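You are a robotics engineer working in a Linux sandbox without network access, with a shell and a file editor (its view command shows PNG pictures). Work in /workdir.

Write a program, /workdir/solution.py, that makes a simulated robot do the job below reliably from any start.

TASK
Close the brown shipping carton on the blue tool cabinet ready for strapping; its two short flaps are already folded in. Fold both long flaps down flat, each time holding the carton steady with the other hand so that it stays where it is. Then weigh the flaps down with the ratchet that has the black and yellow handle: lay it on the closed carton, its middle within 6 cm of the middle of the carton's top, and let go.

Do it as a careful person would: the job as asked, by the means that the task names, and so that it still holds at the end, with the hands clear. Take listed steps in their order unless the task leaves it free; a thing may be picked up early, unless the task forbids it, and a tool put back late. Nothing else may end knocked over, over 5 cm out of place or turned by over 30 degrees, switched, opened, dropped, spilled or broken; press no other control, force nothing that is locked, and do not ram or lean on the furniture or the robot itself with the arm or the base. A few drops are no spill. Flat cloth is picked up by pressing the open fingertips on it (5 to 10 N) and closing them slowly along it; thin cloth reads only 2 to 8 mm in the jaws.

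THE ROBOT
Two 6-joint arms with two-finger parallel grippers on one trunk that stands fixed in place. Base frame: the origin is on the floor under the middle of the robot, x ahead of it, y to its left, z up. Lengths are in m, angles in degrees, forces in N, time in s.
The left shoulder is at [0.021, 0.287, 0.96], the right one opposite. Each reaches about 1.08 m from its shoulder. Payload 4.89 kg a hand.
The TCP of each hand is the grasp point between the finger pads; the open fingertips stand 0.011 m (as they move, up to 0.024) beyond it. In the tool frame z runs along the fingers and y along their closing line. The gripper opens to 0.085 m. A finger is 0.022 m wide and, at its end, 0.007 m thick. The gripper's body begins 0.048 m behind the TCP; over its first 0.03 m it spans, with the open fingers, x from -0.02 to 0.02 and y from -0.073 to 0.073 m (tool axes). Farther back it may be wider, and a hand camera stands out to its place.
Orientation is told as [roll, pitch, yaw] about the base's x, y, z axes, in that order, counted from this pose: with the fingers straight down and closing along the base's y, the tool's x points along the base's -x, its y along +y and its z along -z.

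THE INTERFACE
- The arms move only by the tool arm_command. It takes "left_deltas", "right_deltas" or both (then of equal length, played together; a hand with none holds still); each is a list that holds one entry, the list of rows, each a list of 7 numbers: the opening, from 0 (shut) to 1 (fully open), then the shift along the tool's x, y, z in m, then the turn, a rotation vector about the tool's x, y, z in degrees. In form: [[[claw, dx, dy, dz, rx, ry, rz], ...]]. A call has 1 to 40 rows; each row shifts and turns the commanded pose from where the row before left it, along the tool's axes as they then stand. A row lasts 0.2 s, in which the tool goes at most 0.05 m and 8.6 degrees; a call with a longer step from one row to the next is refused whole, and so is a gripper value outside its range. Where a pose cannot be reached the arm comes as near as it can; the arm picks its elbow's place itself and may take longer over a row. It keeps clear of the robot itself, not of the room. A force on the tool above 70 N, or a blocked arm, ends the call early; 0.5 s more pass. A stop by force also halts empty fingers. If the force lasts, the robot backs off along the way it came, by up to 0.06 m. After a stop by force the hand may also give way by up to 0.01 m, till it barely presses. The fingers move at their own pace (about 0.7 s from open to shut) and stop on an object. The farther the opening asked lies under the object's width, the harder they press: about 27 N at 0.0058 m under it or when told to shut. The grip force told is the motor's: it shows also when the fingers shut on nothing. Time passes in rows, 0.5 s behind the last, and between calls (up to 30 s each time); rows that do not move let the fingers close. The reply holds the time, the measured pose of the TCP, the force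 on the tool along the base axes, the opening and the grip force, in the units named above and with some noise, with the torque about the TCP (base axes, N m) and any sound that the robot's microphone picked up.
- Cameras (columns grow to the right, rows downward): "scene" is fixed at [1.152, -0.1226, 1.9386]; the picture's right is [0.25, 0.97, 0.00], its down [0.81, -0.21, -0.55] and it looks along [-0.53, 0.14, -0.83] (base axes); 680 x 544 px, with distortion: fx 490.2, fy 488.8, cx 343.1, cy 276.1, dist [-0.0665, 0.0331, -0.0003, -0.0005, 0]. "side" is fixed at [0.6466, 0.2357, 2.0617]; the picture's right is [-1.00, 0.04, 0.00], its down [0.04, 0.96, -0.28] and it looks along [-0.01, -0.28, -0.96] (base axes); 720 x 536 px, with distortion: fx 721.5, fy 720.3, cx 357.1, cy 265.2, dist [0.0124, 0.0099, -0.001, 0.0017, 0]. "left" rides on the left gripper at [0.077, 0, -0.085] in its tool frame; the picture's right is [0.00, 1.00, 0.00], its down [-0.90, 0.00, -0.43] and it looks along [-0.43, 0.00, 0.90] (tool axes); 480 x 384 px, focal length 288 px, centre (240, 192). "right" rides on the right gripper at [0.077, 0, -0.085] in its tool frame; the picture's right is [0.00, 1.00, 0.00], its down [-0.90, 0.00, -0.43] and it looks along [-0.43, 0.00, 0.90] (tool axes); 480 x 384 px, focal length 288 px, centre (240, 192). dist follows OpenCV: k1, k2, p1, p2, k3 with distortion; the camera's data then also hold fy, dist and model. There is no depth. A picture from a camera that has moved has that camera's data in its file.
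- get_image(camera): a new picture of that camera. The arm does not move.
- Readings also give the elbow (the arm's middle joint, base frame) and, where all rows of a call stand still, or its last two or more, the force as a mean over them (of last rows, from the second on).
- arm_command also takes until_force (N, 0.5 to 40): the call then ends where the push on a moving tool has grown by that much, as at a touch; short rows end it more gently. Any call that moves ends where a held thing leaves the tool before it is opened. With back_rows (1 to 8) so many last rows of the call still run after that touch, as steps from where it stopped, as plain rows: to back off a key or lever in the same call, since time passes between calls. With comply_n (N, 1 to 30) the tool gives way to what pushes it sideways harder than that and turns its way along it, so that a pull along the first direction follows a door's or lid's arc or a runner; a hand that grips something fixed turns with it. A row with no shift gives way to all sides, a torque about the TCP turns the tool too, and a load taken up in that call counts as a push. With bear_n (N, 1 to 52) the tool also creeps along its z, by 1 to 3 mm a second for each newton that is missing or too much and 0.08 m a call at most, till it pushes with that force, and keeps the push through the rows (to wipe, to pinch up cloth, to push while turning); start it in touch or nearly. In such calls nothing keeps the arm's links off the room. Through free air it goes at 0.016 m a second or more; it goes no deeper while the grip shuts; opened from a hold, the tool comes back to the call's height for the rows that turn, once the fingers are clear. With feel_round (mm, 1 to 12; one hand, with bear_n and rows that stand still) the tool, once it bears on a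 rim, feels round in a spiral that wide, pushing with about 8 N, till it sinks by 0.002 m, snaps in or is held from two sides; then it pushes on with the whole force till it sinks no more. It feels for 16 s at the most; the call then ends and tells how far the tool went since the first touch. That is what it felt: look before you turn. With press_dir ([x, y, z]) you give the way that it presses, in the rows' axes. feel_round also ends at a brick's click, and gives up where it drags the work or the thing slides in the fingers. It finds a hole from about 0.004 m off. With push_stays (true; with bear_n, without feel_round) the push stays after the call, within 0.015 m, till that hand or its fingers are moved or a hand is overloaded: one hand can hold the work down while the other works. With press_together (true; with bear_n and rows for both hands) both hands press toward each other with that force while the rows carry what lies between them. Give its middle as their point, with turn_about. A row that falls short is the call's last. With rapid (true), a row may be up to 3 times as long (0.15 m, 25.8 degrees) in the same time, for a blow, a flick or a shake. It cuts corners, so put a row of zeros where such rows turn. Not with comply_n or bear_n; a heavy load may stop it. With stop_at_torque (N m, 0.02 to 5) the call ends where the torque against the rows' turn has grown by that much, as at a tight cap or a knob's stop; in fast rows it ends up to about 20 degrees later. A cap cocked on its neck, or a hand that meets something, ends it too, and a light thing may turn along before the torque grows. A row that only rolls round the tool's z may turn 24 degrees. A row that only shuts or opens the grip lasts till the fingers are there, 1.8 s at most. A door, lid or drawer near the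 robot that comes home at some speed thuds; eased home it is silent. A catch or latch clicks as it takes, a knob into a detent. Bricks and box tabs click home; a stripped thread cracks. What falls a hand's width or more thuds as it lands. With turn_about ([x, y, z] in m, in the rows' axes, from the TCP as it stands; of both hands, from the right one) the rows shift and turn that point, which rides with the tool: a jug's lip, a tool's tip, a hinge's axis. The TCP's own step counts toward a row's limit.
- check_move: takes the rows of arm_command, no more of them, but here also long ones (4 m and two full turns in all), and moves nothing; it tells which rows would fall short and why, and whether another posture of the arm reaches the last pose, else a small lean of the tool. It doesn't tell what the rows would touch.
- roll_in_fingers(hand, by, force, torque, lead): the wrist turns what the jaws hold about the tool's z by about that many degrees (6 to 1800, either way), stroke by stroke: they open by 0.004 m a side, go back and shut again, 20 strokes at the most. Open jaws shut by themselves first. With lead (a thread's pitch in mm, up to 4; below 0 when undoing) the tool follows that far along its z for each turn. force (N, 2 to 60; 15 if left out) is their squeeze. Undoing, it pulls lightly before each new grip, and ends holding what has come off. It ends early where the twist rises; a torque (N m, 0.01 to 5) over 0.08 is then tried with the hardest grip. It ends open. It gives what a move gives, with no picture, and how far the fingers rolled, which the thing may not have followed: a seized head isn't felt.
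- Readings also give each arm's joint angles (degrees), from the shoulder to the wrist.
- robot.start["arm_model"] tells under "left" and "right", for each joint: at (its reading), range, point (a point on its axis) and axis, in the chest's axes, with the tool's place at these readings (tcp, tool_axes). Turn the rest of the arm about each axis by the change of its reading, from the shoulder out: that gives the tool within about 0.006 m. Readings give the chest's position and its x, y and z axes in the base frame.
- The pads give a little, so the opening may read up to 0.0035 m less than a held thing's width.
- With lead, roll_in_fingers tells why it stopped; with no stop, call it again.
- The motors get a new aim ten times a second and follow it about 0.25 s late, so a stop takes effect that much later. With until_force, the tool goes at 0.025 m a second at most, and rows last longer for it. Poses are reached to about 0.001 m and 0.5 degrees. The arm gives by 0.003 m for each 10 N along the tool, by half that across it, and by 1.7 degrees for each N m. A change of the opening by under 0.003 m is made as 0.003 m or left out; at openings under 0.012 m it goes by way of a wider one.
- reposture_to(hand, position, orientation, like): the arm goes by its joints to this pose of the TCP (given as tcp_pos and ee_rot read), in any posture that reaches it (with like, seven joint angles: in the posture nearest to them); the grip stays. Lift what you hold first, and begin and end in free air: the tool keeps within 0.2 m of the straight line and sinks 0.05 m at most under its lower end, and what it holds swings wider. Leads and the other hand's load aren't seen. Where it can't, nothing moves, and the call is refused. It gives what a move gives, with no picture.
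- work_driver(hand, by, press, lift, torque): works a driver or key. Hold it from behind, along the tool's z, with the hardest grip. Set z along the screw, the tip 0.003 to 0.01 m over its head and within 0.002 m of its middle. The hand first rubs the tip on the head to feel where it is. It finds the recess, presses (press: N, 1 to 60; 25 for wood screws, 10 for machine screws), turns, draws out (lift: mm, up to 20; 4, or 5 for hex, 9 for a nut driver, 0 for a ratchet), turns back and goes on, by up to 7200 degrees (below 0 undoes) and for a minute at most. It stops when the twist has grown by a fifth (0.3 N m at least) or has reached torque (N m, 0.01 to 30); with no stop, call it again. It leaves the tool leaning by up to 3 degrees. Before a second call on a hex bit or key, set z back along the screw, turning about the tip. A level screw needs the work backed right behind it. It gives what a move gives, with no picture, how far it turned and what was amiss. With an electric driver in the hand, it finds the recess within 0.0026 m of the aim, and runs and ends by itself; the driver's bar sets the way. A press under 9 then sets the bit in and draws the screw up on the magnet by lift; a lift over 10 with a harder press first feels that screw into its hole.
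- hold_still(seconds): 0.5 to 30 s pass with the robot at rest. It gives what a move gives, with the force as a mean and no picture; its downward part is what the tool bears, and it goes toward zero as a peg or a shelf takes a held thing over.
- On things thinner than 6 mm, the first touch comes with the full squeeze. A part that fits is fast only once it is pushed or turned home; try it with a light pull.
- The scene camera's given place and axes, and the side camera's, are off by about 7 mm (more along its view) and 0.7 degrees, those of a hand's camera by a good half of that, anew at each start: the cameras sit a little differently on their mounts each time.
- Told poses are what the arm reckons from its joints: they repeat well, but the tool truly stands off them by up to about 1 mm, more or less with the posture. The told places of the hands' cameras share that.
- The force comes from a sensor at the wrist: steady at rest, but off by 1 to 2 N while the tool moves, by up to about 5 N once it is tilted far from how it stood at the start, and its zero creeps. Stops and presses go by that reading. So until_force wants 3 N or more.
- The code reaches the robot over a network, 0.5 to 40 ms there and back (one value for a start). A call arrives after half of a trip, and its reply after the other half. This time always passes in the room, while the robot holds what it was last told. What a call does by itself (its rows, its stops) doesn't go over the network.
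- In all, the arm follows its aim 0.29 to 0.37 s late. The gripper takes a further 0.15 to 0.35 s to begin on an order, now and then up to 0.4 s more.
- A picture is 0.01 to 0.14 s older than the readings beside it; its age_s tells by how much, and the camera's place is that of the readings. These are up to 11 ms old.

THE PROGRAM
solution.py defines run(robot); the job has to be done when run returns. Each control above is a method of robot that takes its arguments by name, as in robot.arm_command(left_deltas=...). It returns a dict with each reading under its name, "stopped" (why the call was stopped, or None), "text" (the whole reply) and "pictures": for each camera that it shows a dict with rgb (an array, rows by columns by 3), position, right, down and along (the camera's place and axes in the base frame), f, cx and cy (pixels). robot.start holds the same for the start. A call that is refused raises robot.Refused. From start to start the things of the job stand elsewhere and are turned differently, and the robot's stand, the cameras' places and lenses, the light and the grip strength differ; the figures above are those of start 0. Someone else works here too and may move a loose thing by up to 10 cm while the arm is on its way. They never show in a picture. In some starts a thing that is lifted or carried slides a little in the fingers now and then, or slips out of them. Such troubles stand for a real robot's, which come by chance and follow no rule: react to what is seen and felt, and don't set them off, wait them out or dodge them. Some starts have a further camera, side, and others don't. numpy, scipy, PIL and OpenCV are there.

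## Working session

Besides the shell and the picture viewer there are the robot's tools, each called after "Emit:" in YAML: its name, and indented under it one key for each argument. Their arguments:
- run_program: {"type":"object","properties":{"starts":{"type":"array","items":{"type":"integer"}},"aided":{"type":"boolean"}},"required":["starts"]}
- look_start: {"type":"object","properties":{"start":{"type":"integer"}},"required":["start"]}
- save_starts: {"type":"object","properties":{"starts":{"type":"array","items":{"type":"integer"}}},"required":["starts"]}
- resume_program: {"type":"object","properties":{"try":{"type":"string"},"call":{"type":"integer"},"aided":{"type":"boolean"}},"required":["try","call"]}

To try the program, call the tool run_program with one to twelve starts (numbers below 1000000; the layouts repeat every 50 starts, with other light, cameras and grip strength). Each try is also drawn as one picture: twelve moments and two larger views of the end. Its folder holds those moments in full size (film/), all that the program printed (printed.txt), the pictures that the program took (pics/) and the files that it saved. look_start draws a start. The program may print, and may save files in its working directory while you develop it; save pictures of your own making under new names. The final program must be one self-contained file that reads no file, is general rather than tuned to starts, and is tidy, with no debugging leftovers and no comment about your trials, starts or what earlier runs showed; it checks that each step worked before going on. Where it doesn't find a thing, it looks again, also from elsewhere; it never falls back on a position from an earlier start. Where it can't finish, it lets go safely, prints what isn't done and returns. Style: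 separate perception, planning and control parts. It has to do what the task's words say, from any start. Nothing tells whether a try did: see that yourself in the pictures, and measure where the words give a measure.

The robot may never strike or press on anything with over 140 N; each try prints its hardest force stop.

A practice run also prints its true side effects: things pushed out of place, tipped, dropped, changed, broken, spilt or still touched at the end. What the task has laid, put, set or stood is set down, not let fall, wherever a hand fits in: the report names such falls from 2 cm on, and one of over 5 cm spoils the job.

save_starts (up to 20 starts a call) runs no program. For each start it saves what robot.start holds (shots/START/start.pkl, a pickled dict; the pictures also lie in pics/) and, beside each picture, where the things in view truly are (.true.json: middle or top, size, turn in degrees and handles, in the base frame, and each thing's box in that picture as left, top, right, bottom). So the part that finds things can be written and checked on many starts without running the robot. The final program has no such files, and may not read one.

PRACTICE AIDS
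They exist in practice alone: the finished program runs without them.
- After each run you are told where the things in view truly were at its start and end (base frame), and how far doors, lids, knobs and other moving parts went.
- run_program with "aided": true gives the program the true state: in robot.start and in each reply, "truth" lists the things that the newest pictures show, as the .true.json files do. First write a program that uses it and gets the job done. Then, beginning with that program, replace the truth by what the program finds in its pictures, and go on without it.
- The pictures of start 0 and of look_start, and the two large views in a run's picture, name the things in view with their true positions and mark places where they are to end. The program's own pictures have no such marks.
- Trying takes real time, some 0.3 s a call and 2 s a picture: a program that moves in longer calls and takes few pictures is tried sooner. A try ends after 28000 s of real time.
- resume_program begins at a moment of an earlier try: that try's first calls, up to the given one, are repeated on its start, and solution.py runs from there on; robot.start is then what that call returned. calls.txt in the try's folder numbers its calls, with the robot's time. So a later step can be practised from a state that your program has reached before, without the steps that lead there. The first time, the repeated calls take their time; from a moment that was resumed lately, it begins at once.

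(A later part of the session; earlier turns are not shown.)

```bash
cd /workdir; cat src/a_head.py; cat src/c_plan.py
```

```text
"""Close the carton's long flaps and weigh them down with the ratchet.

One hand clamps an end of the carton, a finger on its top and a finger on its
wall, while the other sweeps a long flap down about its crease; then the same
for the second flap. The ratchet is taken at its balance point and laid across
the seam.

The file has four parts: shapes and geometry, perception, planning, control.
Lengths are in metres, angles in radians and forces in newtons. A tool pose is
six numbers: the TCP, the tool's lean (a level rotation vector) and its turn
about the vertical.
"""
from contextlib import contextmanager, suppress
from dataclasses import dataclass, replace
from itertools import islice, permutations, product

import cv2
import numpy as np
from scipy.spatial.distance import cdist
from scipy.spatial.transform import Rotation

# =============================================================================
# Shapes and geometry
# =============================================================================

HANDS = ("left", "right")
OTHER = {"left": "right", "right": "left"}
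SIDES = (-1, 1)
UP = np.array([0.0, 0.0, 1.0])
TOOL_DOWN = np.diag([-1.0, 1.0, -1.0])

CABINET_HEIGHT = 0.96       # first guess only: refined by sight, then by touch

HALF_LENGTH, HALF_WIDTH = 0.164, 0.114      # of the carton
CARD = 0.004                # thickness of the board
SHORT_TOP = 0.184           # top of the short flaps, over the carton's foot
CLOSED_TOP = 0.188          # top of the flat long flaps
FLAP_REACH = 0.111          # from a flap's crease to its free edge
FLAT = np.radians(10)       # a flap that rises less than this is down

RATCHET_HALF = 0.10         # places along the ratchet count from its middle
CAP_AT, COLLAR_AT, BALANCE_AT = -0.093, -0.008, 0.032
HANDLE_HEIGHT = 0.012       # of the handle's axis, over what it lies on
SHAFT_HEIGHT, SHAFT_RADIUS = 0.009, 0.008

FULL_OPENING = 0.085
PAD_HALF_WIDTH, PAD_THICKNESS = 0.011, 0.007


def unit(vector):
    return vector / np.maximum(np.linalg.norm(vector, axis=-1, keepdims=True), 1e-9)


def heading(yaw):
    return np.array([np.cos(yaw), np.sin(yaw), 0.0])


def wrap(angle):
    return (angle + np.pi) % (2 * np.pi) - np.pi


def axes_of(poses):
    """The tool's axes (as columns) at one pose or at an array of poses."""
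    flat = np.reshape(poses, (-1, 6))
    lean = Rotation.from_rotvec(np.c_[flat[:, 3:5], np.zeros(len(flat))]).as_matrix()
    turn = Rotation.from_rotvec(np.outer(flat[:, 5], UP)).as_matrix()
    return (lean @ turn @ TOOL_DOWN).reshape(np.shape(poses)[:-1] + (3, 3))


def pose_of(position, axes):
    pivot = np.cross(-UP, axes[:, 2])
    lean = unit(pivot) * np.arctan2(np.linalg.norm(pivot), -axes[2, 2])
    turn = Rotation.from_rotvec(lean).as_matrix().T @ axes @ TOOL_DOWN
    return np.r_[position, lean[:2], np.arctan2(turn[1, 0], turn[0, 0])]


def tool_axes(pointing, closing):
    """Axes of a tool whose fingers point and close along the given directions."""
    z = unit(pointing)
    y = unit(closing - z * (closing @ z))
    return np.c_[np.cross(y, z), y, z]


def shifted(pose, shift):
    return np.r_[pose[:3] + shift, pose[3:]]


def pose_gap(pose, other):
    """How far two poses are apart, with a radian counted as 0.1 m."""
    change = pose - other
    return np.linalg.norm(np.r_[change[:3], 0.1 * wrap(change[3:])])


def densify(poses, step, turn=np.radians(7)):
    """Poses along straight lines through the given ones, the first included."""
    path = [np.asarray(poses[0])]
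    for start, goal in zip(poses, poses[1:]):
        change = goal - start
        swing = np.linalg.norm(change[3:5]) + abs(change[5])
        count = max(1, int(np.ceil(max(np.linalg.norm(change[:3]) / step, swing / turn))))
        path.extend(start + change * k / count for k in range(1, count + 1))


def tip_reach(opening):
    """How far the fingertips stand beyond the TCP; the fingers swing on links."""
    return np.sqrt(0.0575 ** 2 - (opening / 2 - 0.0055) ** 2) - 0.033


@dataclass(frozen=True)
class Box:
    middle: np.ndarray
    axes: np.ndarray
    half: np.ndarray

    def distance(self, points):
        """Signed distance of the points from the box."""
        beyond = np.abs((points - self.middle) @ self.axes) - self.half
        return (np.linalg.norm(np.maximum(beyond, 0), axis=-1)
                + np.minimum(beyond.max(axis=-1), 0))

    def clearing(self, points, gap):
        """The shift that takes the nearest of the points to that gap from the box, if it is nearer."""
        distances = self.distance(points)
        nearest = points[np.argmin(distances)]
        return unit(self.distance(nearest + 0.001 * np.eye(3)) - distances.min()) * max(0, gap - distances.min())

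    def corners(self):
        return self.middle + (np.array(list(product(SIDES, repeat=3))) * self.half) @ self.axes.T


@dataclass(frozen=True)
class Carton:
    foot: np.ndarray        # the middle of its bottom
    yaw: float              # of its long axis
    rises: tuple            # of the long flaps over the level, in the order of SIDES

    @property
    def along(self):
        return heading(self.yaw)

    @property
    def across(self):
        return heading(self.yaw + np.pi / 2)

    @property
    def top(self):
        return self.foot + CLOSED_TOP * UP

    def point(self, along, across, height):
        return self.foot + along * self.along + across * self.across + height * UP

    def rise(self, side):
        return self.rises[SIDES.index(side)]

    def with_rise(self, side, rise):
        return replace(self, rises=tuple(rise if s == side else self.rise(s) for s in SIDES))

    def standing(self):
        return [side for side in SIDES if self.rise(side) > FLAT]

    def crease(self, side, rise):
        """A long flap's crease, the direction to its free edge and its outer normal."""
        inward = -side * self.across
        return (self.point(0, side * (HALF_WIDTH - CARD / 2), CLOSED_TOP - CARD / 2),
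                inward * np.cos(rise) + UP * np.sin(rise),
                UP * np.cos(rise) - inward * np.sin(rise))

    def body(self):
        return Box(self.point(0, 0, SHORT_TOP / 2), np.c_[self.along, self.across, UP],
                   np.array([HALF_LENGTH, HALF_WIDTH, SHORT_TOP / 2]))

    def flap(self, side):
        crease, outward, normal = self.crease(side, self.rise(side))
        return Box(crease + outward * FLAP_REACH / 2, np.c_[self.along, outward, normal],
                   np.array([HALF_LENGTH, FLAP_REACH / 2, CARD / 2]))

    def boxes(self):
        return [self.body()] + [self.flap(side) for side in SIDES]


@dataclass(frozen=True)
class Ratchet:
    middle: np.ndarray      # under its middle, on the surface that bears it
    yaw: float              # from its handle to its head

    def point(self, along, height):
        return self.middle + along * heading(self.yaw) + height * UP

    def spine(self):
        """Points along its axis."""
        return np.array([self.point(part * RATCHET_HALF, HANDLE_HEIGHT) for part in np.linspace(-0.9, 0.9, 9)])

    def shoved(self, along, stroke):
        """Where a push at that place takes it: pushed at an end, it swings about the other one."""
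        swing = int(along / RATCHET_HALF) / (2 * RATCHET_HALF)
        yaw = self.yaw + swing * (stroke @ heading(self.yaw + np.pi / 2))
        return Ratchet(self.point(along, 0) + stroke - along * heading(yaw), yaw)
# =============================================================================
# Planning
# =============================================================================

HOLD_OPENING = 0.055
HOLD_GAP = (0.025, 0.015)   # from the wall and over the top, before feeling for them
FOLD_RADIUS = 0.08          # from the crease to where the fingertips push a flap
PICK_OPENING = 0.042
TIP_CLEARANCE = 0.001       # of the shut fingertips, over what the ratchet lies on
HOVER = 0.08                # over the ratchet, before going down to it
CARRY_HEIGHT = 0.045        # over the closed carton
FURNITURE_FROM = 0.28       # beyond this x, all stays over the cabinet's top
FLANK = (0.50, 0.22)        # beyond this y and under this height, other things may stand
PADS = 4                    # so many of the hand's spheres are its pads
SHOVES = ((BALANCE_AT, np.radians(90)),     # places at which to shove the ratchet, and the slant to its axis
          (-RATCHET_HALF, np.radians(35)), (RATCHET_HALF, np.radians(145)))


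def hand_spheres(opening):
    """Spheres (x, y, z, radius) round the hand in its own axes: the pads' first, the camera's last."""
    y, tip = opening / 2, tip_reach(opening)
    finger = [(y + 0.004, tip - 0.012, 0.012), (y + 0.005, tip - 0.030, 0.013),
              (y + 0.018, tip - 0.048, 0.015), (y / 2 + 0.036, -0.055, 0.015),
              (0.056, -0.075, 0.015), (y / 2 + 0.010, -0.055, 0.021), (0.030, -0.088, 0.025)]
    spheres = [(0, side * a, b, radius) for a, b, radius in finger for side in SIDES]
    spheres += [(0, 0, -0.105, 0.041)] + [(0, 0, z, 0.045) for z in (-0.14, -0.18, -0.24, -0.29)]
    spheres += [(0.055, 0, -0.120, 0.028), (0.085, 0, -0.100, 0.032)]
    return np.array(spheres)


class Arm:
    """Kinematics of one arm in its elbow-up posture, from the robot's own model."""

    JOINTS = [0, 1, 3, 4, 5, 6]

    def __init__(self, model, chest):
        base, shoulder, elbow, wrist, swivel, flange = np.array(model["point"])[self.JOINTS]
        normal, swivel_axis = np.array(model["axis"])[[1, 5]]
        self.base = chest + base
        self.offsets = [(point - base) @ normal for point in (shoulder, elbow, swivel)]
        self.upper = np.linalg.norm(np.cross(elbow - shoulder, normal))
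        self.fore = np.linalg.norm(np.cross(wrist - elbow, normal))
        self.neck = abs((flange - swivel) @ swivel_axis)
        self.tool = (model["tcp"] - swivel) @ np.array(model["tool_axes"][2])
        self.limits = np.radians(np.array(model["range"])[self.JOINTS])
        self.limits[4] = np.radians([10, 170])      # short of the stretched wrist

    def solve(self, poses):
        """Joint angles at the poses (NaN out of reach), and spheres round the links."""
        axes = axes_of(poses)
        pointing = axes[:, :, 2]
        centre = poses[:, :3] - self.tool * pointing
        x, y, _ = (centre - self.base).T
        with np.errstate(invalid="ignore"):
            pan = np.arctan2(y, x) - np.arcsin(self.offsets[2] / np.hypot(x, y))
            ahead = np.c_[np.cos(pan), np.sin(pan), np.zeros_like(pan)]
            normal = np.cross(UP, ahead)
            neck = unit(np.cross(pointing, normal))
            wrist = centre - self.neck * neck
            out, rise = np.sum((wrist - self.base) * ahead, axis=1), wrist[:, 2] - self.base[2]
            bend = np.arccos((out ** 2 + rise ** 2 - self.upper ** 2 - self.fore ** 2)
                             / (2 * self.upper * self.fore))
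        lift = np.arctan2(out, rise) - np.arctan2(self.fore * np.sin(bend),
                                                  self.upper + self.fore * np.cos(bend))
        droop = np.arctan2(-neck[:, 2], np.sum(neck * ahead, axis=1))
        swivel = np.arccos(np.clip(np.sum(pointing * normal, axis=1), -1, 1))
        roll = np.arctan2(-np.sum(neck * axes[:, :, 1], axis=1), -np.sum(neck * axes[:, :, 0], axis=1))
        joints = np.c_[pan, lift, bend, lift + bend - droop, swivel, roll]

        elbow = self.base + self.upper * (ahead * np.sin(lift)[:, None] + np.outer(np.cos(lift), UP))
        upper, fore, outer = (normal * offset for offset in self.offsets)
        links = [(self.base + upper, elbow + upper, 7, 0.058),
                 (elbow, elbow + 1.2 * upper, 3, 0.062),
                 (elbow + fore, wrist - outer + fore, 8, 0.044),
                 (wrist - 1.2 * outer, wrist, 4, 0.046),
                 (wrist - 0.03 * neck, centre, 3, 0.046)]
        spheres = [np.c_[a + (b - a) * k, np.full(len(poses), radius)]
                   for a, b, count, radius in links for k in np.linspace(0, 1, count)]
        return joints, np.stack(spheres, axis=1)

    def posture(self, poses, shape):
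        """How far the joints stay from their ends, and spheres round the hand's shape and the arm."""
        poses = np.reshape(poses, (-1, 6))
        joints, links = self.solve(poses)
        slack = np.minimum(joints - self.limits[:, 0], self.limits[:, 1] - joints).min(axis=1)
        centres = poses[:, None, :3] + np.einsum("nij,sj->nsi", axes_of(poses), shape[:, :3])
        radii = np.broadcast_to(shape[:, 3:], centres.shape[:2] + (1,))
        spheres = np.concatenate([np.concatenate([centres, radii], axis=2), links], axis=1)
        return np.nan_to_num(slack, nan=-1.0), np.nan_to_num(spheres)

    def spheres(self, pose, opening):
        return self.posture(pose, hand_spheres(opening))[1][0]

    def unwound(self, poses):
        """The poses with their turn counted as the wrist has to wind for them."""
        flat = np.array(poses, float).reshape(-1, 6)
        joints = np.nan_to_num(self.solve(flat)[0])
        winding = joints[:, 0] + joints[:, 5]
        flat[:, 5] = winding + wrap(flat[:, 5] - winding)
        return flat.reshape(np.shape(poses))


@dataclass(frozen=True)
class Hold:
    hand: str
    inward: np.ndarray      # square to the wall that is clamped
    entry: np.ndarray       # pose clear of the carton
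    ready: np.ndarray       # pose at HOLD_GAP from the wall and the top
    seated: np.ndarray      # pose with one finger on the wall and one on the top


@dataclass(frozen=True)
class Fold:
    hand: str
    side: int
    arc: np.ndarray         # poses from over the flap to the flap nearly flat
    flat: np.ndarray        # pose with the fingertips on the flat flap


@dataclass(frozen=True)
class Transfer:
    hand: str
    pick: np.ndarray
    way: list               # poses from just over `pick` to CARRY_HEIGHT over `place`
    place: np.ndarray


@dataclass(frozen=True)
class Rake:
    hand: str
    behind: np.ndarray      # pose with the shut fingertips down behind a part of the ratchet
    touching: np.ndarray    # pose with them at that part
    toward: np.ndarray      # the level direction in which they meet it
    stroke: np.ndarray      # the shift that then takes the ratchet along


class Planner:
    """Chooses poses and ways that are in reach and clear of carton, furniture and the other arm."""

    def __init__(self, start):
        chest = np.array(start["chest position"])
        self.arms = {hand: Arm(start["arm_model"][hand], chest) for hand in HANDS}
        self.mast = Box(chest, np.eye(3), np.array([0.08, 0.04, 1.0]))

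    def cost(self, hand, paths, shape, carton, other, margin=0.008, avoid=()):
        """One cost for each path of poses: infinite if out of reach or too near anything.

        `shape` holds the spheres of the hand, `other` those of the other arm.
        """
        slack, spheres = self.arms[hand].posture(paths, shape)
        reached = slack > np.radians(8)
< truncated lines 350-373 >
...and, carton), 0, 0, halfway[5]], over[1], goal])
        costs = []
        for index, way in enumerate(ways):
            strains = self.cost(hand, densify(way, 0.02)[:, None], shape, carton, other, margin=0.004)
            cramped = max(1, np.argmax(np.isfinite(strains)))
            costs.append(0.05 * index + cramped + strains[cramped:].max() if index or cramped == 1 else np.inf)
        best = int(np.argmin(costs))
        return ways[best][1:] if np.isfinite(costs[best]) else None

    # --- looking

    def station(self, hand, carton):
        """Where a hand waits: high, in front of its own shoulder."""
        base = self.arms[hand].base
        return np.array([base[0] + 0.30, base[1] * 0.85, carton.foot[2] + 0.44])

    @staticmethod
    def aimed(eye, target, bearing):
        """The pose that has the hand's camera at `eye`, seeing `target` clear of the fingers."""
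        camera = tool_axes(target - eye, heading(bearing + np.pi / 2))
        axes = camera @ Rotation.from_euler("y", 17, degrees=True).as_matrix()
        return pose_of(eye - axes @ [0.077, 0, -0.085], axes)

    def watch(self, hand, carton, target):
        """The pose at the hand's station from which its camera sees the target."""
        station = self.station(hand, carton)
        way = target - station
        return self.aimed(station + 0.06 * UP - 0.08 * unit(way * [1, 1, 0]), target,
                          np.arctan2(way[1], way[0]))

    def looks(self, target, carton, others, distance=0.28):
        """(hand, pose) pairs for a close look at the target, the best first."""
        found = []
        for hand in HANDS:
            poses, costs = [], []
            for slant, side, bearing in product(np.radians([0, 15, 30, 45]),
                                                np.radians(range(0, 360, 45)), np.radians([-60, 0, 60])):
                eye = target + distance * (UP * np.cos(slant) + heading(side) * np.sin(slant))
                sight, gaps = np.linspace(target + 0.03 * UP, eye, 12), np.linspace(-0.008, 0.05, 12)
                if all(np.all(box.distance(sight) > gaps) for box in carton.boxes()):
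                    poses.append(self.aimed(eye, target, bearing))
                    costs.append(2 * slant + 0.3 * abs(bearing))
            if poses:
                costs += self.cost(hand, np.array(poses)[:, None], hand_spheres(FULL_OPENING),
                                   carton, others[hand], margin=0.03)
                found += [(cost, hand, pose) for cost, pose in zip(costs, poses) if np.isfinite(cost)]
        return [(hand, pose) for _, hand, pose in sorted(found, key=lambda look: look[0])]

    # --- closing the flaps

    @staticmethod
    def astride(hand, edge, inward, tilt, veer, roll):
        """The hold across a wall's top edge at a point of it; `veer` is the angle of approach."""
        approach = Rotation.from_rotvec(veer * UP).apply(inward)
        axes = tool_axes(approach * np.sin(tilt) - UP * np.cos(tilt), roll * UP)
        span = roll * axes[:, 1] * HOLD_OPENING
        top_tip = edge + inward * (span @ inward - PAD_HALF_WIDTH * abs(np.sin(veer)))
        seated = pose_of(top_tip - span / 2 - axes[:, 2] * tip_reach(HOLD_OPENING), axes)
        ready = shifted(seated, HOLD_GAP[1] * UP - HOLD_GAP[0] * inward)
        return Hold(hand, inward, shifted(ready, 0.02 * UP - 0.04 * approach), ready, seated)

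    def holds(self, hand, carton, side, other):
        """(cost, Hold) pairs that stay out of the way of the flap on `side`, the best first."""
        if carton.rise(-side) > FLAT:
            edges = [(carton.point(end * HALF_LENGTH, -side * 0.04, SHORT_TOP), -end * carton.along)
                     for end in SIDES]
        else:
            edges = [(carton.point(end * HALF_LENGTH, -side * 0.06, CLOSED_TOP), -end * carton.along)
                     for end in SIDES]
            edges += [(carton.point(along, -side * HALF_WIDTH, CLOSED_TOP), side * carton.across)
                      for along in (-0.11, 0, 0.11)]
        holds, costs = [], []
        for (edge, inward), tilt, veer, roll in product(edges, np.radians([45, 54, 63]),
                                                        np.radians([0, -20, 20, -40, 40]), SIDES):
            holds.append(self.astride(hand, edge, inward, tilt, veer, roll))
            costs.append(2 * abs(tilt - np.radians(50)) + 1.5 * veer ** 2)
        sweep = Box(carton.point(0, side * HALF_WIDTH / 2, CLOSED_TOP + FLAP_REACH / 2), carton.body().axes,
                    np.array([HALF_LENGTH, HALF_WIDTH / 2, FLAP_REACH / 2]))
        shape = hand_spheres(HOLD_OPENING)
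        paths = np.array([[hold.entry, hold.ready, hold.seated] for hold in holds])
        costs += np.maximum(self.cost(hand, paths[:, :2], shape, carton, other, avoid=[sweep]),
                            self.cost(hand, paths[:, 2:], shape[PADS:], carton, other, avoid=[sweep]))
        return [(costs[k], holds[k]) for k in np.argsort(costs) if np.isfinite(costs[k])]

    @staticmethod
    def on_flap(carton, side, along, rise, axes):
        """Where the TCP is while the shut fingertips touch the flap at that rise."""
        crease, outward, normal = carton.crease(side, rise)
        standoff = np.abs(normal @ axes[:, :2]) @ [PAD_HALF_WIDTH, PAD_THICKNESS]
        return (crease + along * carton.along + FOLD_RADIUS * outward
                + (CARD / 2 + standoff) * normal - axes[:, 2] * tip_reach(0))

    def fold(self, hand, carton, side, other):
        """The best sweep of one flap with the other arm where it is, and its cost."""
        first = carton.rise(side) + np.radians(14)
        rises = np.linspace(first, np.radians(5), 8)
        away = carton.foot - self.arms[hand].base
        bearing = np.arctan2(away[1], away[0])
        leans = [(0, 0)] + list(product(np.radians([15, 30, 45]), np.radians([-35, 0, 35])))
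        sweeps, costs = [], []
        for (tilt, veer), turn in product(leans, np.radians([-90, -45, 0, 45, 90])):
            lean = -tilt * heading(bearing + veer + np.pi / 2)
            pose = np.r_[0, 0, 0, lean[:2], bearing + turn]
            axes = axes_of(pose)
            sweep = np.array([shifted(pose, self.on_flap(carton, side, 0, rise, axes))
                              for rise in (*rises, 0)])
            for along in (-0.10, -0.05, 0, 0.05, 0.10):
                sweeps.append(sweep + np.r_[along * carton.along, 0, 0, 0])
                costs.append(1.5 * tilt + 0.1 * abs(turn) + 2 * abs(along))
        sweeps = np.array(sweeps)
        overhead = sweeps[:, :1] + np.r_[0.03 * UP, 0, 0, 0]
        shape = hand_spheres(0)[PADS:]
        costs += np.maximum(
            self.cost(hand, np.concatenate([overhead, sweeps[:, :1]], axis=1), shape,
                      carton.with_rise(side, first), other, margin=0.003),
            self.cost(hand, sweeps[:, [4, -1]], shape, carton.with_rise(side, 0), other))
        best = int(np.argmin(costs))
        arc = self.arms[hand].unwound(np.r_[overhead[best], sweeps[best]])
        return Fold(hand, side, arc[:-1], arc[-1]), costs[best]

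    def closings(self, carton, others):
        """(Hold, Fold) pairs for closing one of the standing flaps, the best first."""
        plans = []
        for holder, side in product(HANDS, carton.standing()):
            for cost, hold in self.holds(holder, carton, side, others[holder])[:14]:
                fold, effort = self.fold(OTHER[holder], carton, side,
                                         self.arms[holder].spheres(hold.seated, HOLD_OPENING))
                if np.isfinite(effort):
                    plans.append((cost + effort, hold, fold))
        return [(hold, fold) for _, hold, fold in sorted(plans, key=lambda plan: plan[0])]

    # --- moving the ratchet

    @staticmethod
    def grip(ratchet, flip, pitch, roll):
        """The pose that has the ratchet's balance point low between the pads."""
        lean = Rotation.from_euler("XY", [roll, pitch]).as_matrix()
        axes = Rotation.from_rotvec(UP * (ratchet.yaw + flip)).as_matrix() @ lean @ TOOL_DOWN
        depth = max(np.abs(axes[2]) @ [PAD_HALF_WIDTH, opening / 2 + PAD_THICKNESS, tip_reach(opening)]
                    for opening in (0.016, PICK_OPENING))
        back = (depth + TIP_CLEARANCE - SHAFT_HEIGHT) / -axes[2, 2]
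        return pose_of(ratchet.point(BALANCE_AT, SHAFT_HEIGHT) - back * axes[:, 2], axes)

    def transfers(self, ratchet, carton, others):
        """Ways to take the ratchet and lay it across the seam, the best first."""
        styles = list(product((0, np.pi), np.radians([0, -12, 12, -24, 24, -36, 36, -48, 48]),
                              np.radians([0, -8, 8, -16, 16])))
        picks = np.array([self.grip(ratchet, *style) for style in styles])
        shape = hand_spheres(PICK_OPENING)[PADS:]
        headroom = cdist(picks[:, :3] + axes_of(picks) @ shape[-1, :3], ratchet.spine()).min(axis=1)
        found = []
        for hand in HANDS:
            arm = self.arms[hand]
            nearer = unit((arm.base - carton.foot) * [1, 1, 0])
            lays = [(Ratchet(carton.top + offset * nearer, carton.yaw + side * np.pi / 2 + skew),
                     60 * offset + 2 * skew ** 2)
                    for offset, side, skew in product((0, 0.012, 0.024), SIDES,
                                                      np.radians([0, -20, 20, -40, 40, -60, 60]))]
            costs = self.cost(hand, self.plumb(picks, HOVER), shape, carton, others[hand], margin=0.003)
            costs += [1.2 * abs(pitch) + 10 * abs(roll) for _, pitch, roll in styles]
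            for k in np.flatnonzero(np.isfinite(costs) & (headroom > 0.06)):
                pick = arm.unwound(picks[k])
                places = arm.unwound([self.grip(lay, *styles[k]) for lay, _ in lays])
                efforts = (self.cost(hand, self.plumb(places, HOVER), shape, carton, others[hand])
                           + [effort for _, effort in lays] + 0.25 * np.abs(places[:, 5] - pick[5]))
                found += [(costs[k] + efforts[n], hand, pick, places[n])
                          for n in np.argsort(efforts)[:3] if np.isfinite(efforts[n])]
        for _, hand, pick, place in sorted(found, key=lambda entry: entry[0]):
            way = self.carry(hand, ratchet, pick, place, carton, others[hand])
            if way is not None:
                yield Transfer(hand, pick, way, place)

    @staticmethod
    def plumb(poses, height):
        """Paths from each of the poses straight up by the height."""
        return np.stack([poses, poses + np.r_[height * UP, 0, 0, 0]], axis=1)

    def carry(self, hand, ratchet, pick, place, carton, other):
        """Poses that take the ratchet up and, level all the way, to just over its place; or None."""
        spine = ratchet.spine()
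        shape = np.r_[hand_spheres(0.016), np.c_[(spine - pick[:3]) @ axes_of(pick), np.full(len(spine), 0.018)]]
        above = shifted(place, CARRY_HEIGHT * UP)
        nearer = unit((self.arms[hand].base - pick[:3]) * [1, 1, 0])
        off_wall = carton.body().clearing(spine, 0.035) * [1, 1, 0]
        for pull, bow in product((0, 0.03, 0.06), (0, 0.05)):
            lifted = shifted(pick, (above[2] - pick[2]) * UP + off_wall + pull * nearer)
            way = [shifted(pick, 0.025 * UP + off_wall), lifted]
            for part in np.linspace(0, 1, 13)[1:]:
                turn = part * (place[5] - pick[5])
                position = lifted[:3] + part * (above - lifted)[:3] + bow * np.sin(np.pi * part) * nearer
                lean = Rotation.from_rotvec(turn * UP).apply(np.r_[pick[3:5], 0])
                way.append(np.r_[position, lean[:2], pick[5] + turn])
            if np.isfinite(self.cost(hand, densify(way, 0.02), shape, carton, other, margin=0.002)):
                return way
        return None

    def rakes(self, ratchet, clutter, carton, others):
        """Ways to shove the ratchet to where it can be taken, or else off the carton's wall; the best first."""
        found = []
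        for (along, slant), side, length in product(SHOVES, SIDES, (0.035, 0.05, 0.075, 0.10)):
            stroke = length * heading(ratchet.yaw + side * slant)
            track = [ratchet.shoved(along, part * stroke) for part in np.linspace(0, 1, 8)]
            swept = length * np.mean([np.any(cdist(step.spine(), clutter) < 0.02) for step in track])
            walls = [carton.body().distance(step.spine()) for step in track]
            if swept > 0.035 or walls[-1].min() < min(0.012, walls[0].min() - 0.004):
                continue
            effort = 10 * length + 100 * swept + 10 * abs(along)
            if next(self.transfers(track[-1], carton, others), None) is None:
                if walls[-1].mean() < walls[0].mean() + 0.012 or walls[0].mean() > 0.05:
                    continue
                effort += 6 - 100 * walls[-1].mean()
            aside = heading(ratchet.yaw + side * np.pi / 2)
            toward = aside if along == BALANCE_AT else -np.sign(along) * heading(ratchet.yaw)
            behind, touching, efforts = self.hooks(ratchet, carton, along, toward, aside)
            paths = np.concatenate([self.plumb(poses, HOVER)
                                    for poses in (behind, touching + np.r_[stroke, 0, 0, 0])], axis=1)
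            for hand in HANDS:
                costs = efforts + self.cost(hand, paths, hand_spheres(0)[PADS:], carton, others[hand], margin=0)
                found += [(effort + costs[k], Rake(hand, behind[k], touching[k], toward, stroke))
                          for k in np.flatnonzero(np.isfinite(costs))]
        return [rake for _, rake in sorted(found, key=lambda entry: entry[0])]

    @staticmethod
    def hooks(ratchet, carton, along, toward, aside):
        """Poses with the shut fingertips behind the ratchet's shaft or an end, poses touching it, and costs."""
        axis, radius = heading(ratchet.yaw), SHAFT_RADIUS * abs(toward @ aside)
        hooks = []
        for lean, pitch, turn in product(np.radians([0, 15, 25, 35, 45]), np.radians([0, -20, 20]),
                                         np.radians([0, 90, 180, 270])):
            axes = tool_axes(np.tan(pitch) * axis - np.tan(lean) * aside - UP, heading(ratchet.yaw + turn))
            depth, width, height = np.abs([toward, aside, UP] @ axes[:, :2]) @ [PAD_HALF_WIDTH, PAD_THICKNESS]
            touching = ratchet.point(along, height + 0.003) - (radius + depth) * toward
            behind = touching - 0.016 * toward
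            behind = behind + carton.body().clearing(behind[None], width + 0.001) * [1, 1, 0]
            touching = touching + carton.body().clearing(touching[None], width + 0.001) * [1, 1, 0]
            gap = (ratchet.point(along, 0) - behind) @ toward - radius - depth
            hooks.append([*(pose_of(tip - axes[:, 2] * tip_reach(0), axes) for tip in (behind, touching)),
                          lean + abs(pitch) + 150 * (0.016 - gap) if gap > -0.006 else np.inf])
        return [np.array(column) for column in zip(*hooks)]
```

```bash
cd /workdir; cat src/d_control.py
```

```text
# =============================================================================
# Control
# =============================================================================

FREE_STEP, CARRY_STEP, NEAR_STEP, FEEL_STEP = 0.04, 0.02, 0.005, 0.001      # lengths of a row
MAX_ROWS = 40
TOUCH, BUMP = 3.5, 6.0      # forces that end a move: at a contact that is sought, and at one that is not
HOLD_PUSH = (3.0, 8.0)      # on the carton's wall and on its top
HOLD_PINCH = 0.004          # the holding fingers close by this once they are seated
SHAFT_WIDTHS = (0.011, 0.021)
CENTRED = 0.04              # how far from the top's middle the ratchet may be left
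ATTEMPTS = 16


class Trouble(Exception):
    """A step did not work."""


class Rig:
    """The robot's arms and cameras, spoken to in poses."""

    def __init__(self, robot, arms):
        self.robot, self.arms = robot, arms
        self.reading = dict(robot.start)
        self.cameras = sorted({"scene", *HANDS, *robot.start["pictures"]})
        self.openings = dict.fromkeys(HANDS, FULL_OPENING)

    def pose(self, hand):
        turn = Rotation.from_euler("xyz", self.reading[f"{hand}_ee_rot"], degrees=True).as_matrix()
        return self.arms[hand].unwound(pose_of(self.reading[f"{hand}_tcp_pos"], turn @ TOOL_DOWN))

    def width(self, hand):
        return self.reading[f"{hand}_gripper_width"]

    def force(self, hand):
        """The force on the hand, as a mean at rest."""
        self.reading.update(self.robot.hold_still(seconds=0.6))
        return np.array(self.reading[f"{hand}_ft_force"])

    def others(self):
        """For each hand, the spheres round the other arm."""
        return {OTHER[hand]: self.arms[hand].spheres(self.pose(hand), min(self.width(hand), FULL_OPENING))
                for hand in HANDS}

    def view(self, camera):
        self.reading.update(self.robot.get_image(camera=camera))
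        return View(camera, self.reading["pictures"][camera], np.concatenate(list(self.others().values())))

    def play(self, hand, steps, **options):
        """Runs steps (shift and turn, in the tool's axes); gives the reason if they were stopped."""
        rows = [[self.openings[hand] / FULL_OPENING, *map(float, step)] for step in steps]
        for first in range(0, len(rows), MAX_ROWS):
            deltas = {f"{hand}_deltas": [rows[first:first + MAX_ROWS]]}
            self.reading.update(self.robot.arm_command(**deltas, **options))
            if self.reading["stopped"]:
                return self.reading["stopped"]
        return None

    def follow(self, hand, poses, step=FREE_STEP, **options):
        """Moves through the poses, pausing at sharp corners; gives the reason if it was stopped."""
        path = densify([self.pose(hand), *self.arms[hand].unwound(poses)], step)
        axes, legs = axes_of(path), np.diff(path[:, :3], axis=0)
        steps = []
        for k, leg in enumerate(legs):
            if k and unit(leg) @ unit(legs[k - 1]) < 0.7 and np.linalg.norm(legs[k - 1]) > NEAR_STEP:
                steps.append(np.zeros(6))
            turn = Rotation.from_matrix(axes[k].T @ axes[k + 1]).as_rotvec(degrees=True)
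            steps.append(np.r_[leg @ axes[k], turn])
        return self.play(hand, steps + [np.zeros(6)], **options)

    def nudge(self, hand, shift, step=NEAR_STEP, **options):
        return self.follow(hand, [shifted(self.pose(hand), shift)], step, **options)

    def feel(self, hand, direction, reach):
        """Creeps along the direction; tells whether it touched something within the reach."""
        return bool(self.nudge(hand, direction * reach, max(FEEL_STEP, reach / (MAX_ROWS - 2)), until_force=TOUCH))

    def press(self, hand, push, unloaded):
        """Bears on what the hand touches with that push, and keeps it up till the hand next moves."""
        direction = unit(push)
        for _ in range(3):
            if not self.play(hand, np.zeros((10, 6)), bear_n=max(1.0, float((push - unloaded) @ direction)),
                             press_dir=(direction @ axes_of(self.pose(hand))).tolist(), push_stays=True):
                return

    def set_opening(self, hand, opening):
        if opening != self.openings[hand]:
            self.openings[hand] = opening
            self.play(hand, np.zeros((4, 6)))


class Job:
    """The steps of the job, each checked by sight or touch before the next."""

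    def __init__(self, robot):
        self.planner = Planner(robot.start)
        self.rig = Rig(robot, self.planner.arms)
        self.carton = None
        self.level = None       # the height of the cabinet's top, once it has been felt
        self.views = []         # of the last survey
        self.close_view = None  # of the last close look
        self.misses = dict.fromkeys(HANDS, 0)   # how often each hand's camera has failed to show the ratchet
        self.ways_out = {}      # for each hand that is close to something: an opening and a pose to back off to
        self.failures = []      # poses of steps that did not work

    def attempt(self):
        """Does what is left of the job."""
        self.locate_carton()
        while standing := self.carton.standing():
            hold, fold = self.choose_closing()
            with self.trying(hold.ready):
                self.hold_carton(hold)
                self.fold_flap(fold.hand, fold.side)
                self.locate_carton()
                if len(self.carton.standing()) >= len(standing):
                    raise Trouble("the flap has not stayed down")
        transfer, ratchet = self.choose_transfer()
        with self.trying(transfer.pick):
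            self.pick(transfer, ratchet)
        self.lay(transfer)
        self.check_result()

    def check_result(self):
        self.locate_carton()
        if self.carton.standing():
            raise Trouble("a flap has come up again")
        if np.linalg.norm(self.locate_ratchet().middle - self.carton.top) > CENTRED:
            raise Trouble("the ratchet is not in the middle of the top")

    # --- trying something else after a failure

    @contextmanager
    def trying(self, pose):
        """Counts the pose among the failures unless the block runs through."""
        self.failures.append(pose)
        yield
        self.failures = [failure for failure in self.failures if failure is not pose]

    def promising(self, hand, pose, approach, opening):
        """Whether the pose has not failed before, and the hand has a way to its approach."""
        return (all(pose_gap(pose, failure) > 0.015 for failure in self.failures)
                and self.way_to(hand, approach, opening, self.carton) is not None)

    # --- moving through free air

    def way_to(self, hand, goal, opening, carton):
        rig = self.rig
        return self.planner.route(hand, rig.pose(hand), goal, min(opening, rig.openings[hand]),
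                                  carton, rig.others()[hand])

    def travel(self, hand, goal, opening, carton=None):
        """Takes the hand to the goal, its fingers at the narrower opening on the way."""
        rig = self.rig
        way = self.way_to(hand, goal, opening, carton or self.carton)
        if way is None:
            raise Trouble(f"there is no clear way for the {hand} hand")
        rig.set_opening(hand, min(opening, rig.openings[hand]))
        if rig.follow(hand, way) or pose_gap(rig.pose(hand), goal) > 0.025:
            raise Trouble(f"the {hand} hand did not get through")
        rig.set_opening(hand, opening)

    def back_off(self):
        """Takes the hands off what they touch, the last to come first."""
        while self.ways_out:
            hand, (opening, pose) = self.ways_out.popitem()
            self.rig.set_opening(hand, opening)
            self.rig.follow(hand, [pose], CARRY_STEP)

    def stand_back(self, carton):
        """Takes both hands to their stations, from where they watch the carton."""
        self.back_off()
        stations = {hand: self.planner.watch(hand, carton, carton.top) for hand in HANDS}
        away = [hand for hand in HANDS if pose_gap(self.rig.pose(hand), stations[hand]) > 0.025]
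        away.sort(key=lambda hand: (self.way_to(hand, stations[hand], FULL_OPENING, carton) is None,
                                    -self.rig.pose(hand)[2]))
        for hand in away:
            self.travel(hand, stations[hand], FULL_OPENING, carton)

    # --- looking

    def survey(self):
        """Looks through all cameras; tells whether the carton was seen."""
        self.views = [self.rig.view(camera) for camera in self.rig.cameras]
        carton = find_carton(self.views, self.carton, self.level)
        self.carton = carton or self.carton
        return carton is not None

    def carton_shift(self):
        """Looks again, and gives how far the carton's corners are from where they were taken to be."""
        before = self.carton
        self.survey()
        return cdist(before.body().corners(), self.carton.body().corners()).min(axis=1).max()

    def locate_carton(self):
        """Finds the carton with the hands out of the way, turning their cameras about if need be."""
        if self.carton or self.survey():
            self.stand_back(self.carton)
            if self.survey():
                return
        for bearing in np.radians([0, -25, 25]):
            self.stand_back(Carton(0.7 * heading(bearing) + CABINET_HEIGHT * UP, 0, (np.pi / 2,) * 2))
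            if self.survey():
                return
        raise Trouble("the carton is not to be seen")

    def look_at(self, target, distance, taker=None):
        """Takes a hand's camera to the target, the taker's if it can; gives the ratchet if it shows."""
        looks = self.planner.looks(target, self.carton, self.rig.others(), distance)
        for hand, pose in sorted(looks, key=lambda look: (self.misses[look[0]] // 2, look[0] != taker)):
            if self.promising(hand, pose, pose, FULL_OPENING):
                self.travel(hand, pose, FULL_OPENING)
                self.close_view = self.rig.view(hand)
                ratchet = find_ratchet(self.close_view, self.carton)
                if ratchet is None:
                    self.failures.append(pose)
                    self.misses[hand] += 1
                if ratchet is None or hand != taker:
                    self.stand_back(self.carton)
                return ratchet
        return None

    def locate_ratchet(self):
        """The ratchet as the finest of the last views shows it, or else from a search about the carton."""
        carton = self.carton
        sightings = [(np.linalg.norm(view.eye - ratchet.middle) / view.focal[0], ratchet)
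                     for view in self.views if (ratchet := find_ratchet(view, carton))]
        if sightings:
            return min(sightings, key=lambda sighting: sighting[0])[1]
        around = [carton.point(0.28 * np.cos(angle), 0.23 * np.sin(angle), 0)
                  for angle in np.radians(range(0, 360, 45))]
        for target in [carton.top] + sorted(around, key=lambda target: abs(target[1])):
            if ratchet := self.look_at(target, 0.36):
                return ratchet
        raise Trouble("the ratchet is not to be seen")

    # --- closing a flap

    def choose_closing(self):
        for hold, fold in self.planner.closings(self.carton, self.rig.others()):
            if self.promising(hold.hand, hold.ready, hold.entry, HOLD_OPENING):
                return hold, fold
        raise Trouble("the hands cannot reach the carton together")

    def hold_carton(self, hold):
        """Sets one finger against the carton's wall and one on its top, pinches and bears on them."""
        rig, hand = self.rig, hold.hand
        self.travel(hand, hold.entry, HOLD_OPENING)
        if self.carton_shift() > 0.015:
            raise Trouble("the carton has been moved")
        self.ways_out[hand] = (HOLD_OPENING + 0.006, hold.entry)
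        if rig.follow(hand, [hold.ready], NEAR_STEP, until_force=BUMP):
            raise Trouble("the holding hand met something early")
        unloaded = rig.force(hand)
        if not rig.feel(hand, hold.inward, HOLD_GAP[0] + 0.015):
            raise Trouble("the holding hand did not find the carton's wall")
        rig.nudge(hand, -0.004 * hold.inward)
        if not rig.feel(hand, -UP, HOLD_GAP[1] + 0.015):
            raise Trouble("the holding hand did not find the carton's top")
        rig.nudge(hand, 0.003 * hold.inward + 0.002 * UP)
        rig.set_opening(hand, HOLD_OPENING - HOLD_PINCH)
        rig.press(hand, HOLD_PUSH[0] * hold.inward - HOLD_PUSH[1] * UP, unloaded)
        if (rig.force(hand) - unloaded) @ UP < HOLD_PUSH[1] / 2:
            raise Trouble("the holding hand got no firm hold")
        if self.carton_shift() > 0.02:
            raise Trouble("the carton has been moved")

    def fold_flap(self, hand, side):
        """Sweeps the flap down with shut fingers and presses it flat."""
        rig = self.rig
        fold, cost = self.planner.fold(hand, self.carton, side, rig.others()[hand])
        if not np.isfinite(cost):
            raise Trouble("the flap is out of reach")
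        self.travel(hand, fold.arc[0], 0.0)
        self.ways_out[hand] = (0.0, fold.arc[0])
        touched = rig.follow(hand, fold.arc[1:], NEAR_STEP, until_force=BUMP) or rig.feel(hand, -UP, 0.022)
        over = rig.pose(hand)[2] - fold.flat[2]
        if not touched or abs(over) > 0.012:
            raise Trouble("the flap did not come to rest on the carton")
        self.level = self.carton.foot[2] + over
        self.carton = self.carton.with_rise(side, 0)

    # --- moving the ratchet

    def choose_transfer(self):
        """A transfer, and the ratchet as a hand's camera has seen it from close by."""
        def best(ratchet):
            transfers = islice(self.planner.transfers(ratchet, self.carton, self.rig.others()), 40)
            return next((transfer for transfer in transfers if self.promising(
                transfer.hand, transfer.pick, shifted(transfer.pick, HOVER * UP), PICK_OPENING)), None)

        rough = self.locate_ratchet()
        transfer = best(rough)
        ratchet = self.look_at(rough.point(-0.03, 0), 0.28, transfer and transfer.hand)
        if ratchet is None:
            raise Trouble("the ratchet is not where it seemed to be")
        transfer = best(ratchet)
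        balance = ratchet.point(BALANCE_AT, SHAFT_HEIGHT)
        failed_here = sum(np.linalg.norm(failure[:3] - balance) < 0.03 for failure in self.failures)
        if (transfer is None or failed_here >= 3) and (rake := self.choose_rake(ratchet)):
            self.rake(rake)
            raise Trouble("the ratchet had to be shoved to where it can be taken")
        if transfer is None:
            raise Trouble("the ratchet is out of reach")
        return transfer, ratchet

    def choose_rake(self, ratchet):
        self.stand_back(self.carton)
        in_the_way = clutter(self.close_view, ratchet, self.carton)
        rakes = self.planner.rakes(ratchet, in_the_way, self.carton, self.rig.others())
        return next((rake for rake in rakes if self.promising(
            rake.hand, rake.behind, shifted(rake.touching, HOVER * UP), 0.0)), None)

    def rake(self, rake):
        """Sets the shut fingertips down behind the ratchet and shoves it over the cabinet."""
        rig, hand = self.rig, rake.hand
        hover = shifted(rake.touching, HOVER * UP)
        self.failures.append(rake.behind)
        self.travel(hand, hover, 0.0)
        self.ways_out[hand] = (0.0, hover)
        rig.nudge(hand, (0.028 - HOVER) * UP, until_force=BUMP)
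        if rig.feel(hand, -rake.toward, (rake.touching - rake.behind)[:3] @ rake.toward + 0.006):
            rig.nudge(hand, 0.0015 * rake.toward)
        rig.feel(hand, -UP, 0.03)
        touching = np.r_[rake.touching[:2], rig.pose(hand)[2] + 0.0015, rake.touching[3:]]
        rig.follow(hand, [touching, shifted(touching, rake.stroke)], NEAR_STEP, until_force=2 * BUMP)
        self.ways_out[hand] = (0.0, shifted(rig.pose(hand), HOVER * UP - 0.008 * rake.toward))

    def has_ratchet(self, hand):
        return SHAFT_WIDTHS[0] < self.rig.width(hand) < SHAFT_WIDTHS[1]

    def pick(self, transfer, ratchet):
        """Shuts the fingers on the ratchet's shaft, having seen that it still lies between them."""
        rig, hand = self.rig, transfer.hand
        hover = shifted(transfer.pick, HOVER * UP)
        self.travel(hand, hover, PICK_OPENING)
        self.ways_out[hand] = (PICK_OPENING, hover)
        for height in (HOVER / 2, 0):
            rig.follow(hand, [shifted(transfer.pick, height * UP)], NEAR_STEP, until_force=BUMP)
            if self.misses[hand] < 3 and collar_miss(rig.view(hand), ratchet) > 0.011:
                self.misses[hand] += 1
                raise Trouble("the ratchet does not show where it lay")
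            if rig.pose(hand)[2] - transfer.pick[2] > height + 0.004:
                raise Trouble("the fingers met something on the way down")
        rig.set_opening(hand, 0.0)
        if not self.has_ratchet(hand):
            raise Trouble("the fingers missed the ratchet's shaft")

    def lay(self, transfer):
        """Carries the ratchet over the carton and sets it down; puts it back if the way is blocked."""
        rig, hand = self.rig, transfer.hand
        stopped = rig.follow(hand, transfer.way, CARRY_STEP)
        reached = 1 + int(np.argmin([pose_gap(pose, rig.pose(hand)) for pose in transfer.way[1:]]))
        self.ways_out[hand] = (0.0, transfer.way[reached])
        if not self.has_ratchet(hand):
            raise Trouble("the ratchet slipped out of the fingers")
        if stopped:
            rig.follow(hand, transfer.way[reached - 1::-1], CARRY_STEP)
            self.set_down(hand, transfer.pick)
            raise Trouble("the way to the carton was blocked")
        place, before = transfer.place, self.carton
        if self.carton_shift() > 0.02:
            place = shifted(place, self.carton.top - before.top)
            rig.follow(hand, [shifted(place, CARRY_HEIGHT * UP)], CARRY_STEP)
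        self.set_down(hand, place)

    def set_down(self, hand, place):
        """Lowers the ratchet till it is borne, and lets go."""
        rig = self.rig
        self.ways_out[hand] = (PICK_OPENING, shifted(place, HOVER * UP))
        rig.follow(hand, [shifted(place, 0.012 * UP)], NEAR_STEP, until_force=BUMP)
        if self.has_ratchet(hand):
            rig.feel(hand, -UP, rig.pose(hand)[2] - place[2] + 0.012)
        if not self.has_ratchet(hand):
            self.ways_out[hand] = (0.0, shifted(place, HOVER * UP))
            raise Trouble("the ratchet slipped out of the fingers")
        rig.set_opening(hand, PICK_OPENING)


def run(robot):
    job = Job(robot)
    for _ in range(ATTEMPTS):
        try:
            job.attempt()
            print("Done: the carton is closed and the ratchet lies on it.")
            return
        except (Trouble, robot.Refused) as trouble:
            print(f"Setback: {trouble}.")
    with suppress(Trouble, robot.Refused):
        job.back_off()
        if job.carton:
            job.stand_back(job.carton)
    if job.carton is None or job.carton.standing():
        print("Not done: the long flaps are not both down, and the ratchet is not on the carton.")
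    else:
        print("Not done: the flaps are down, but the ratchet has not been laid in the middle of the top.")
```

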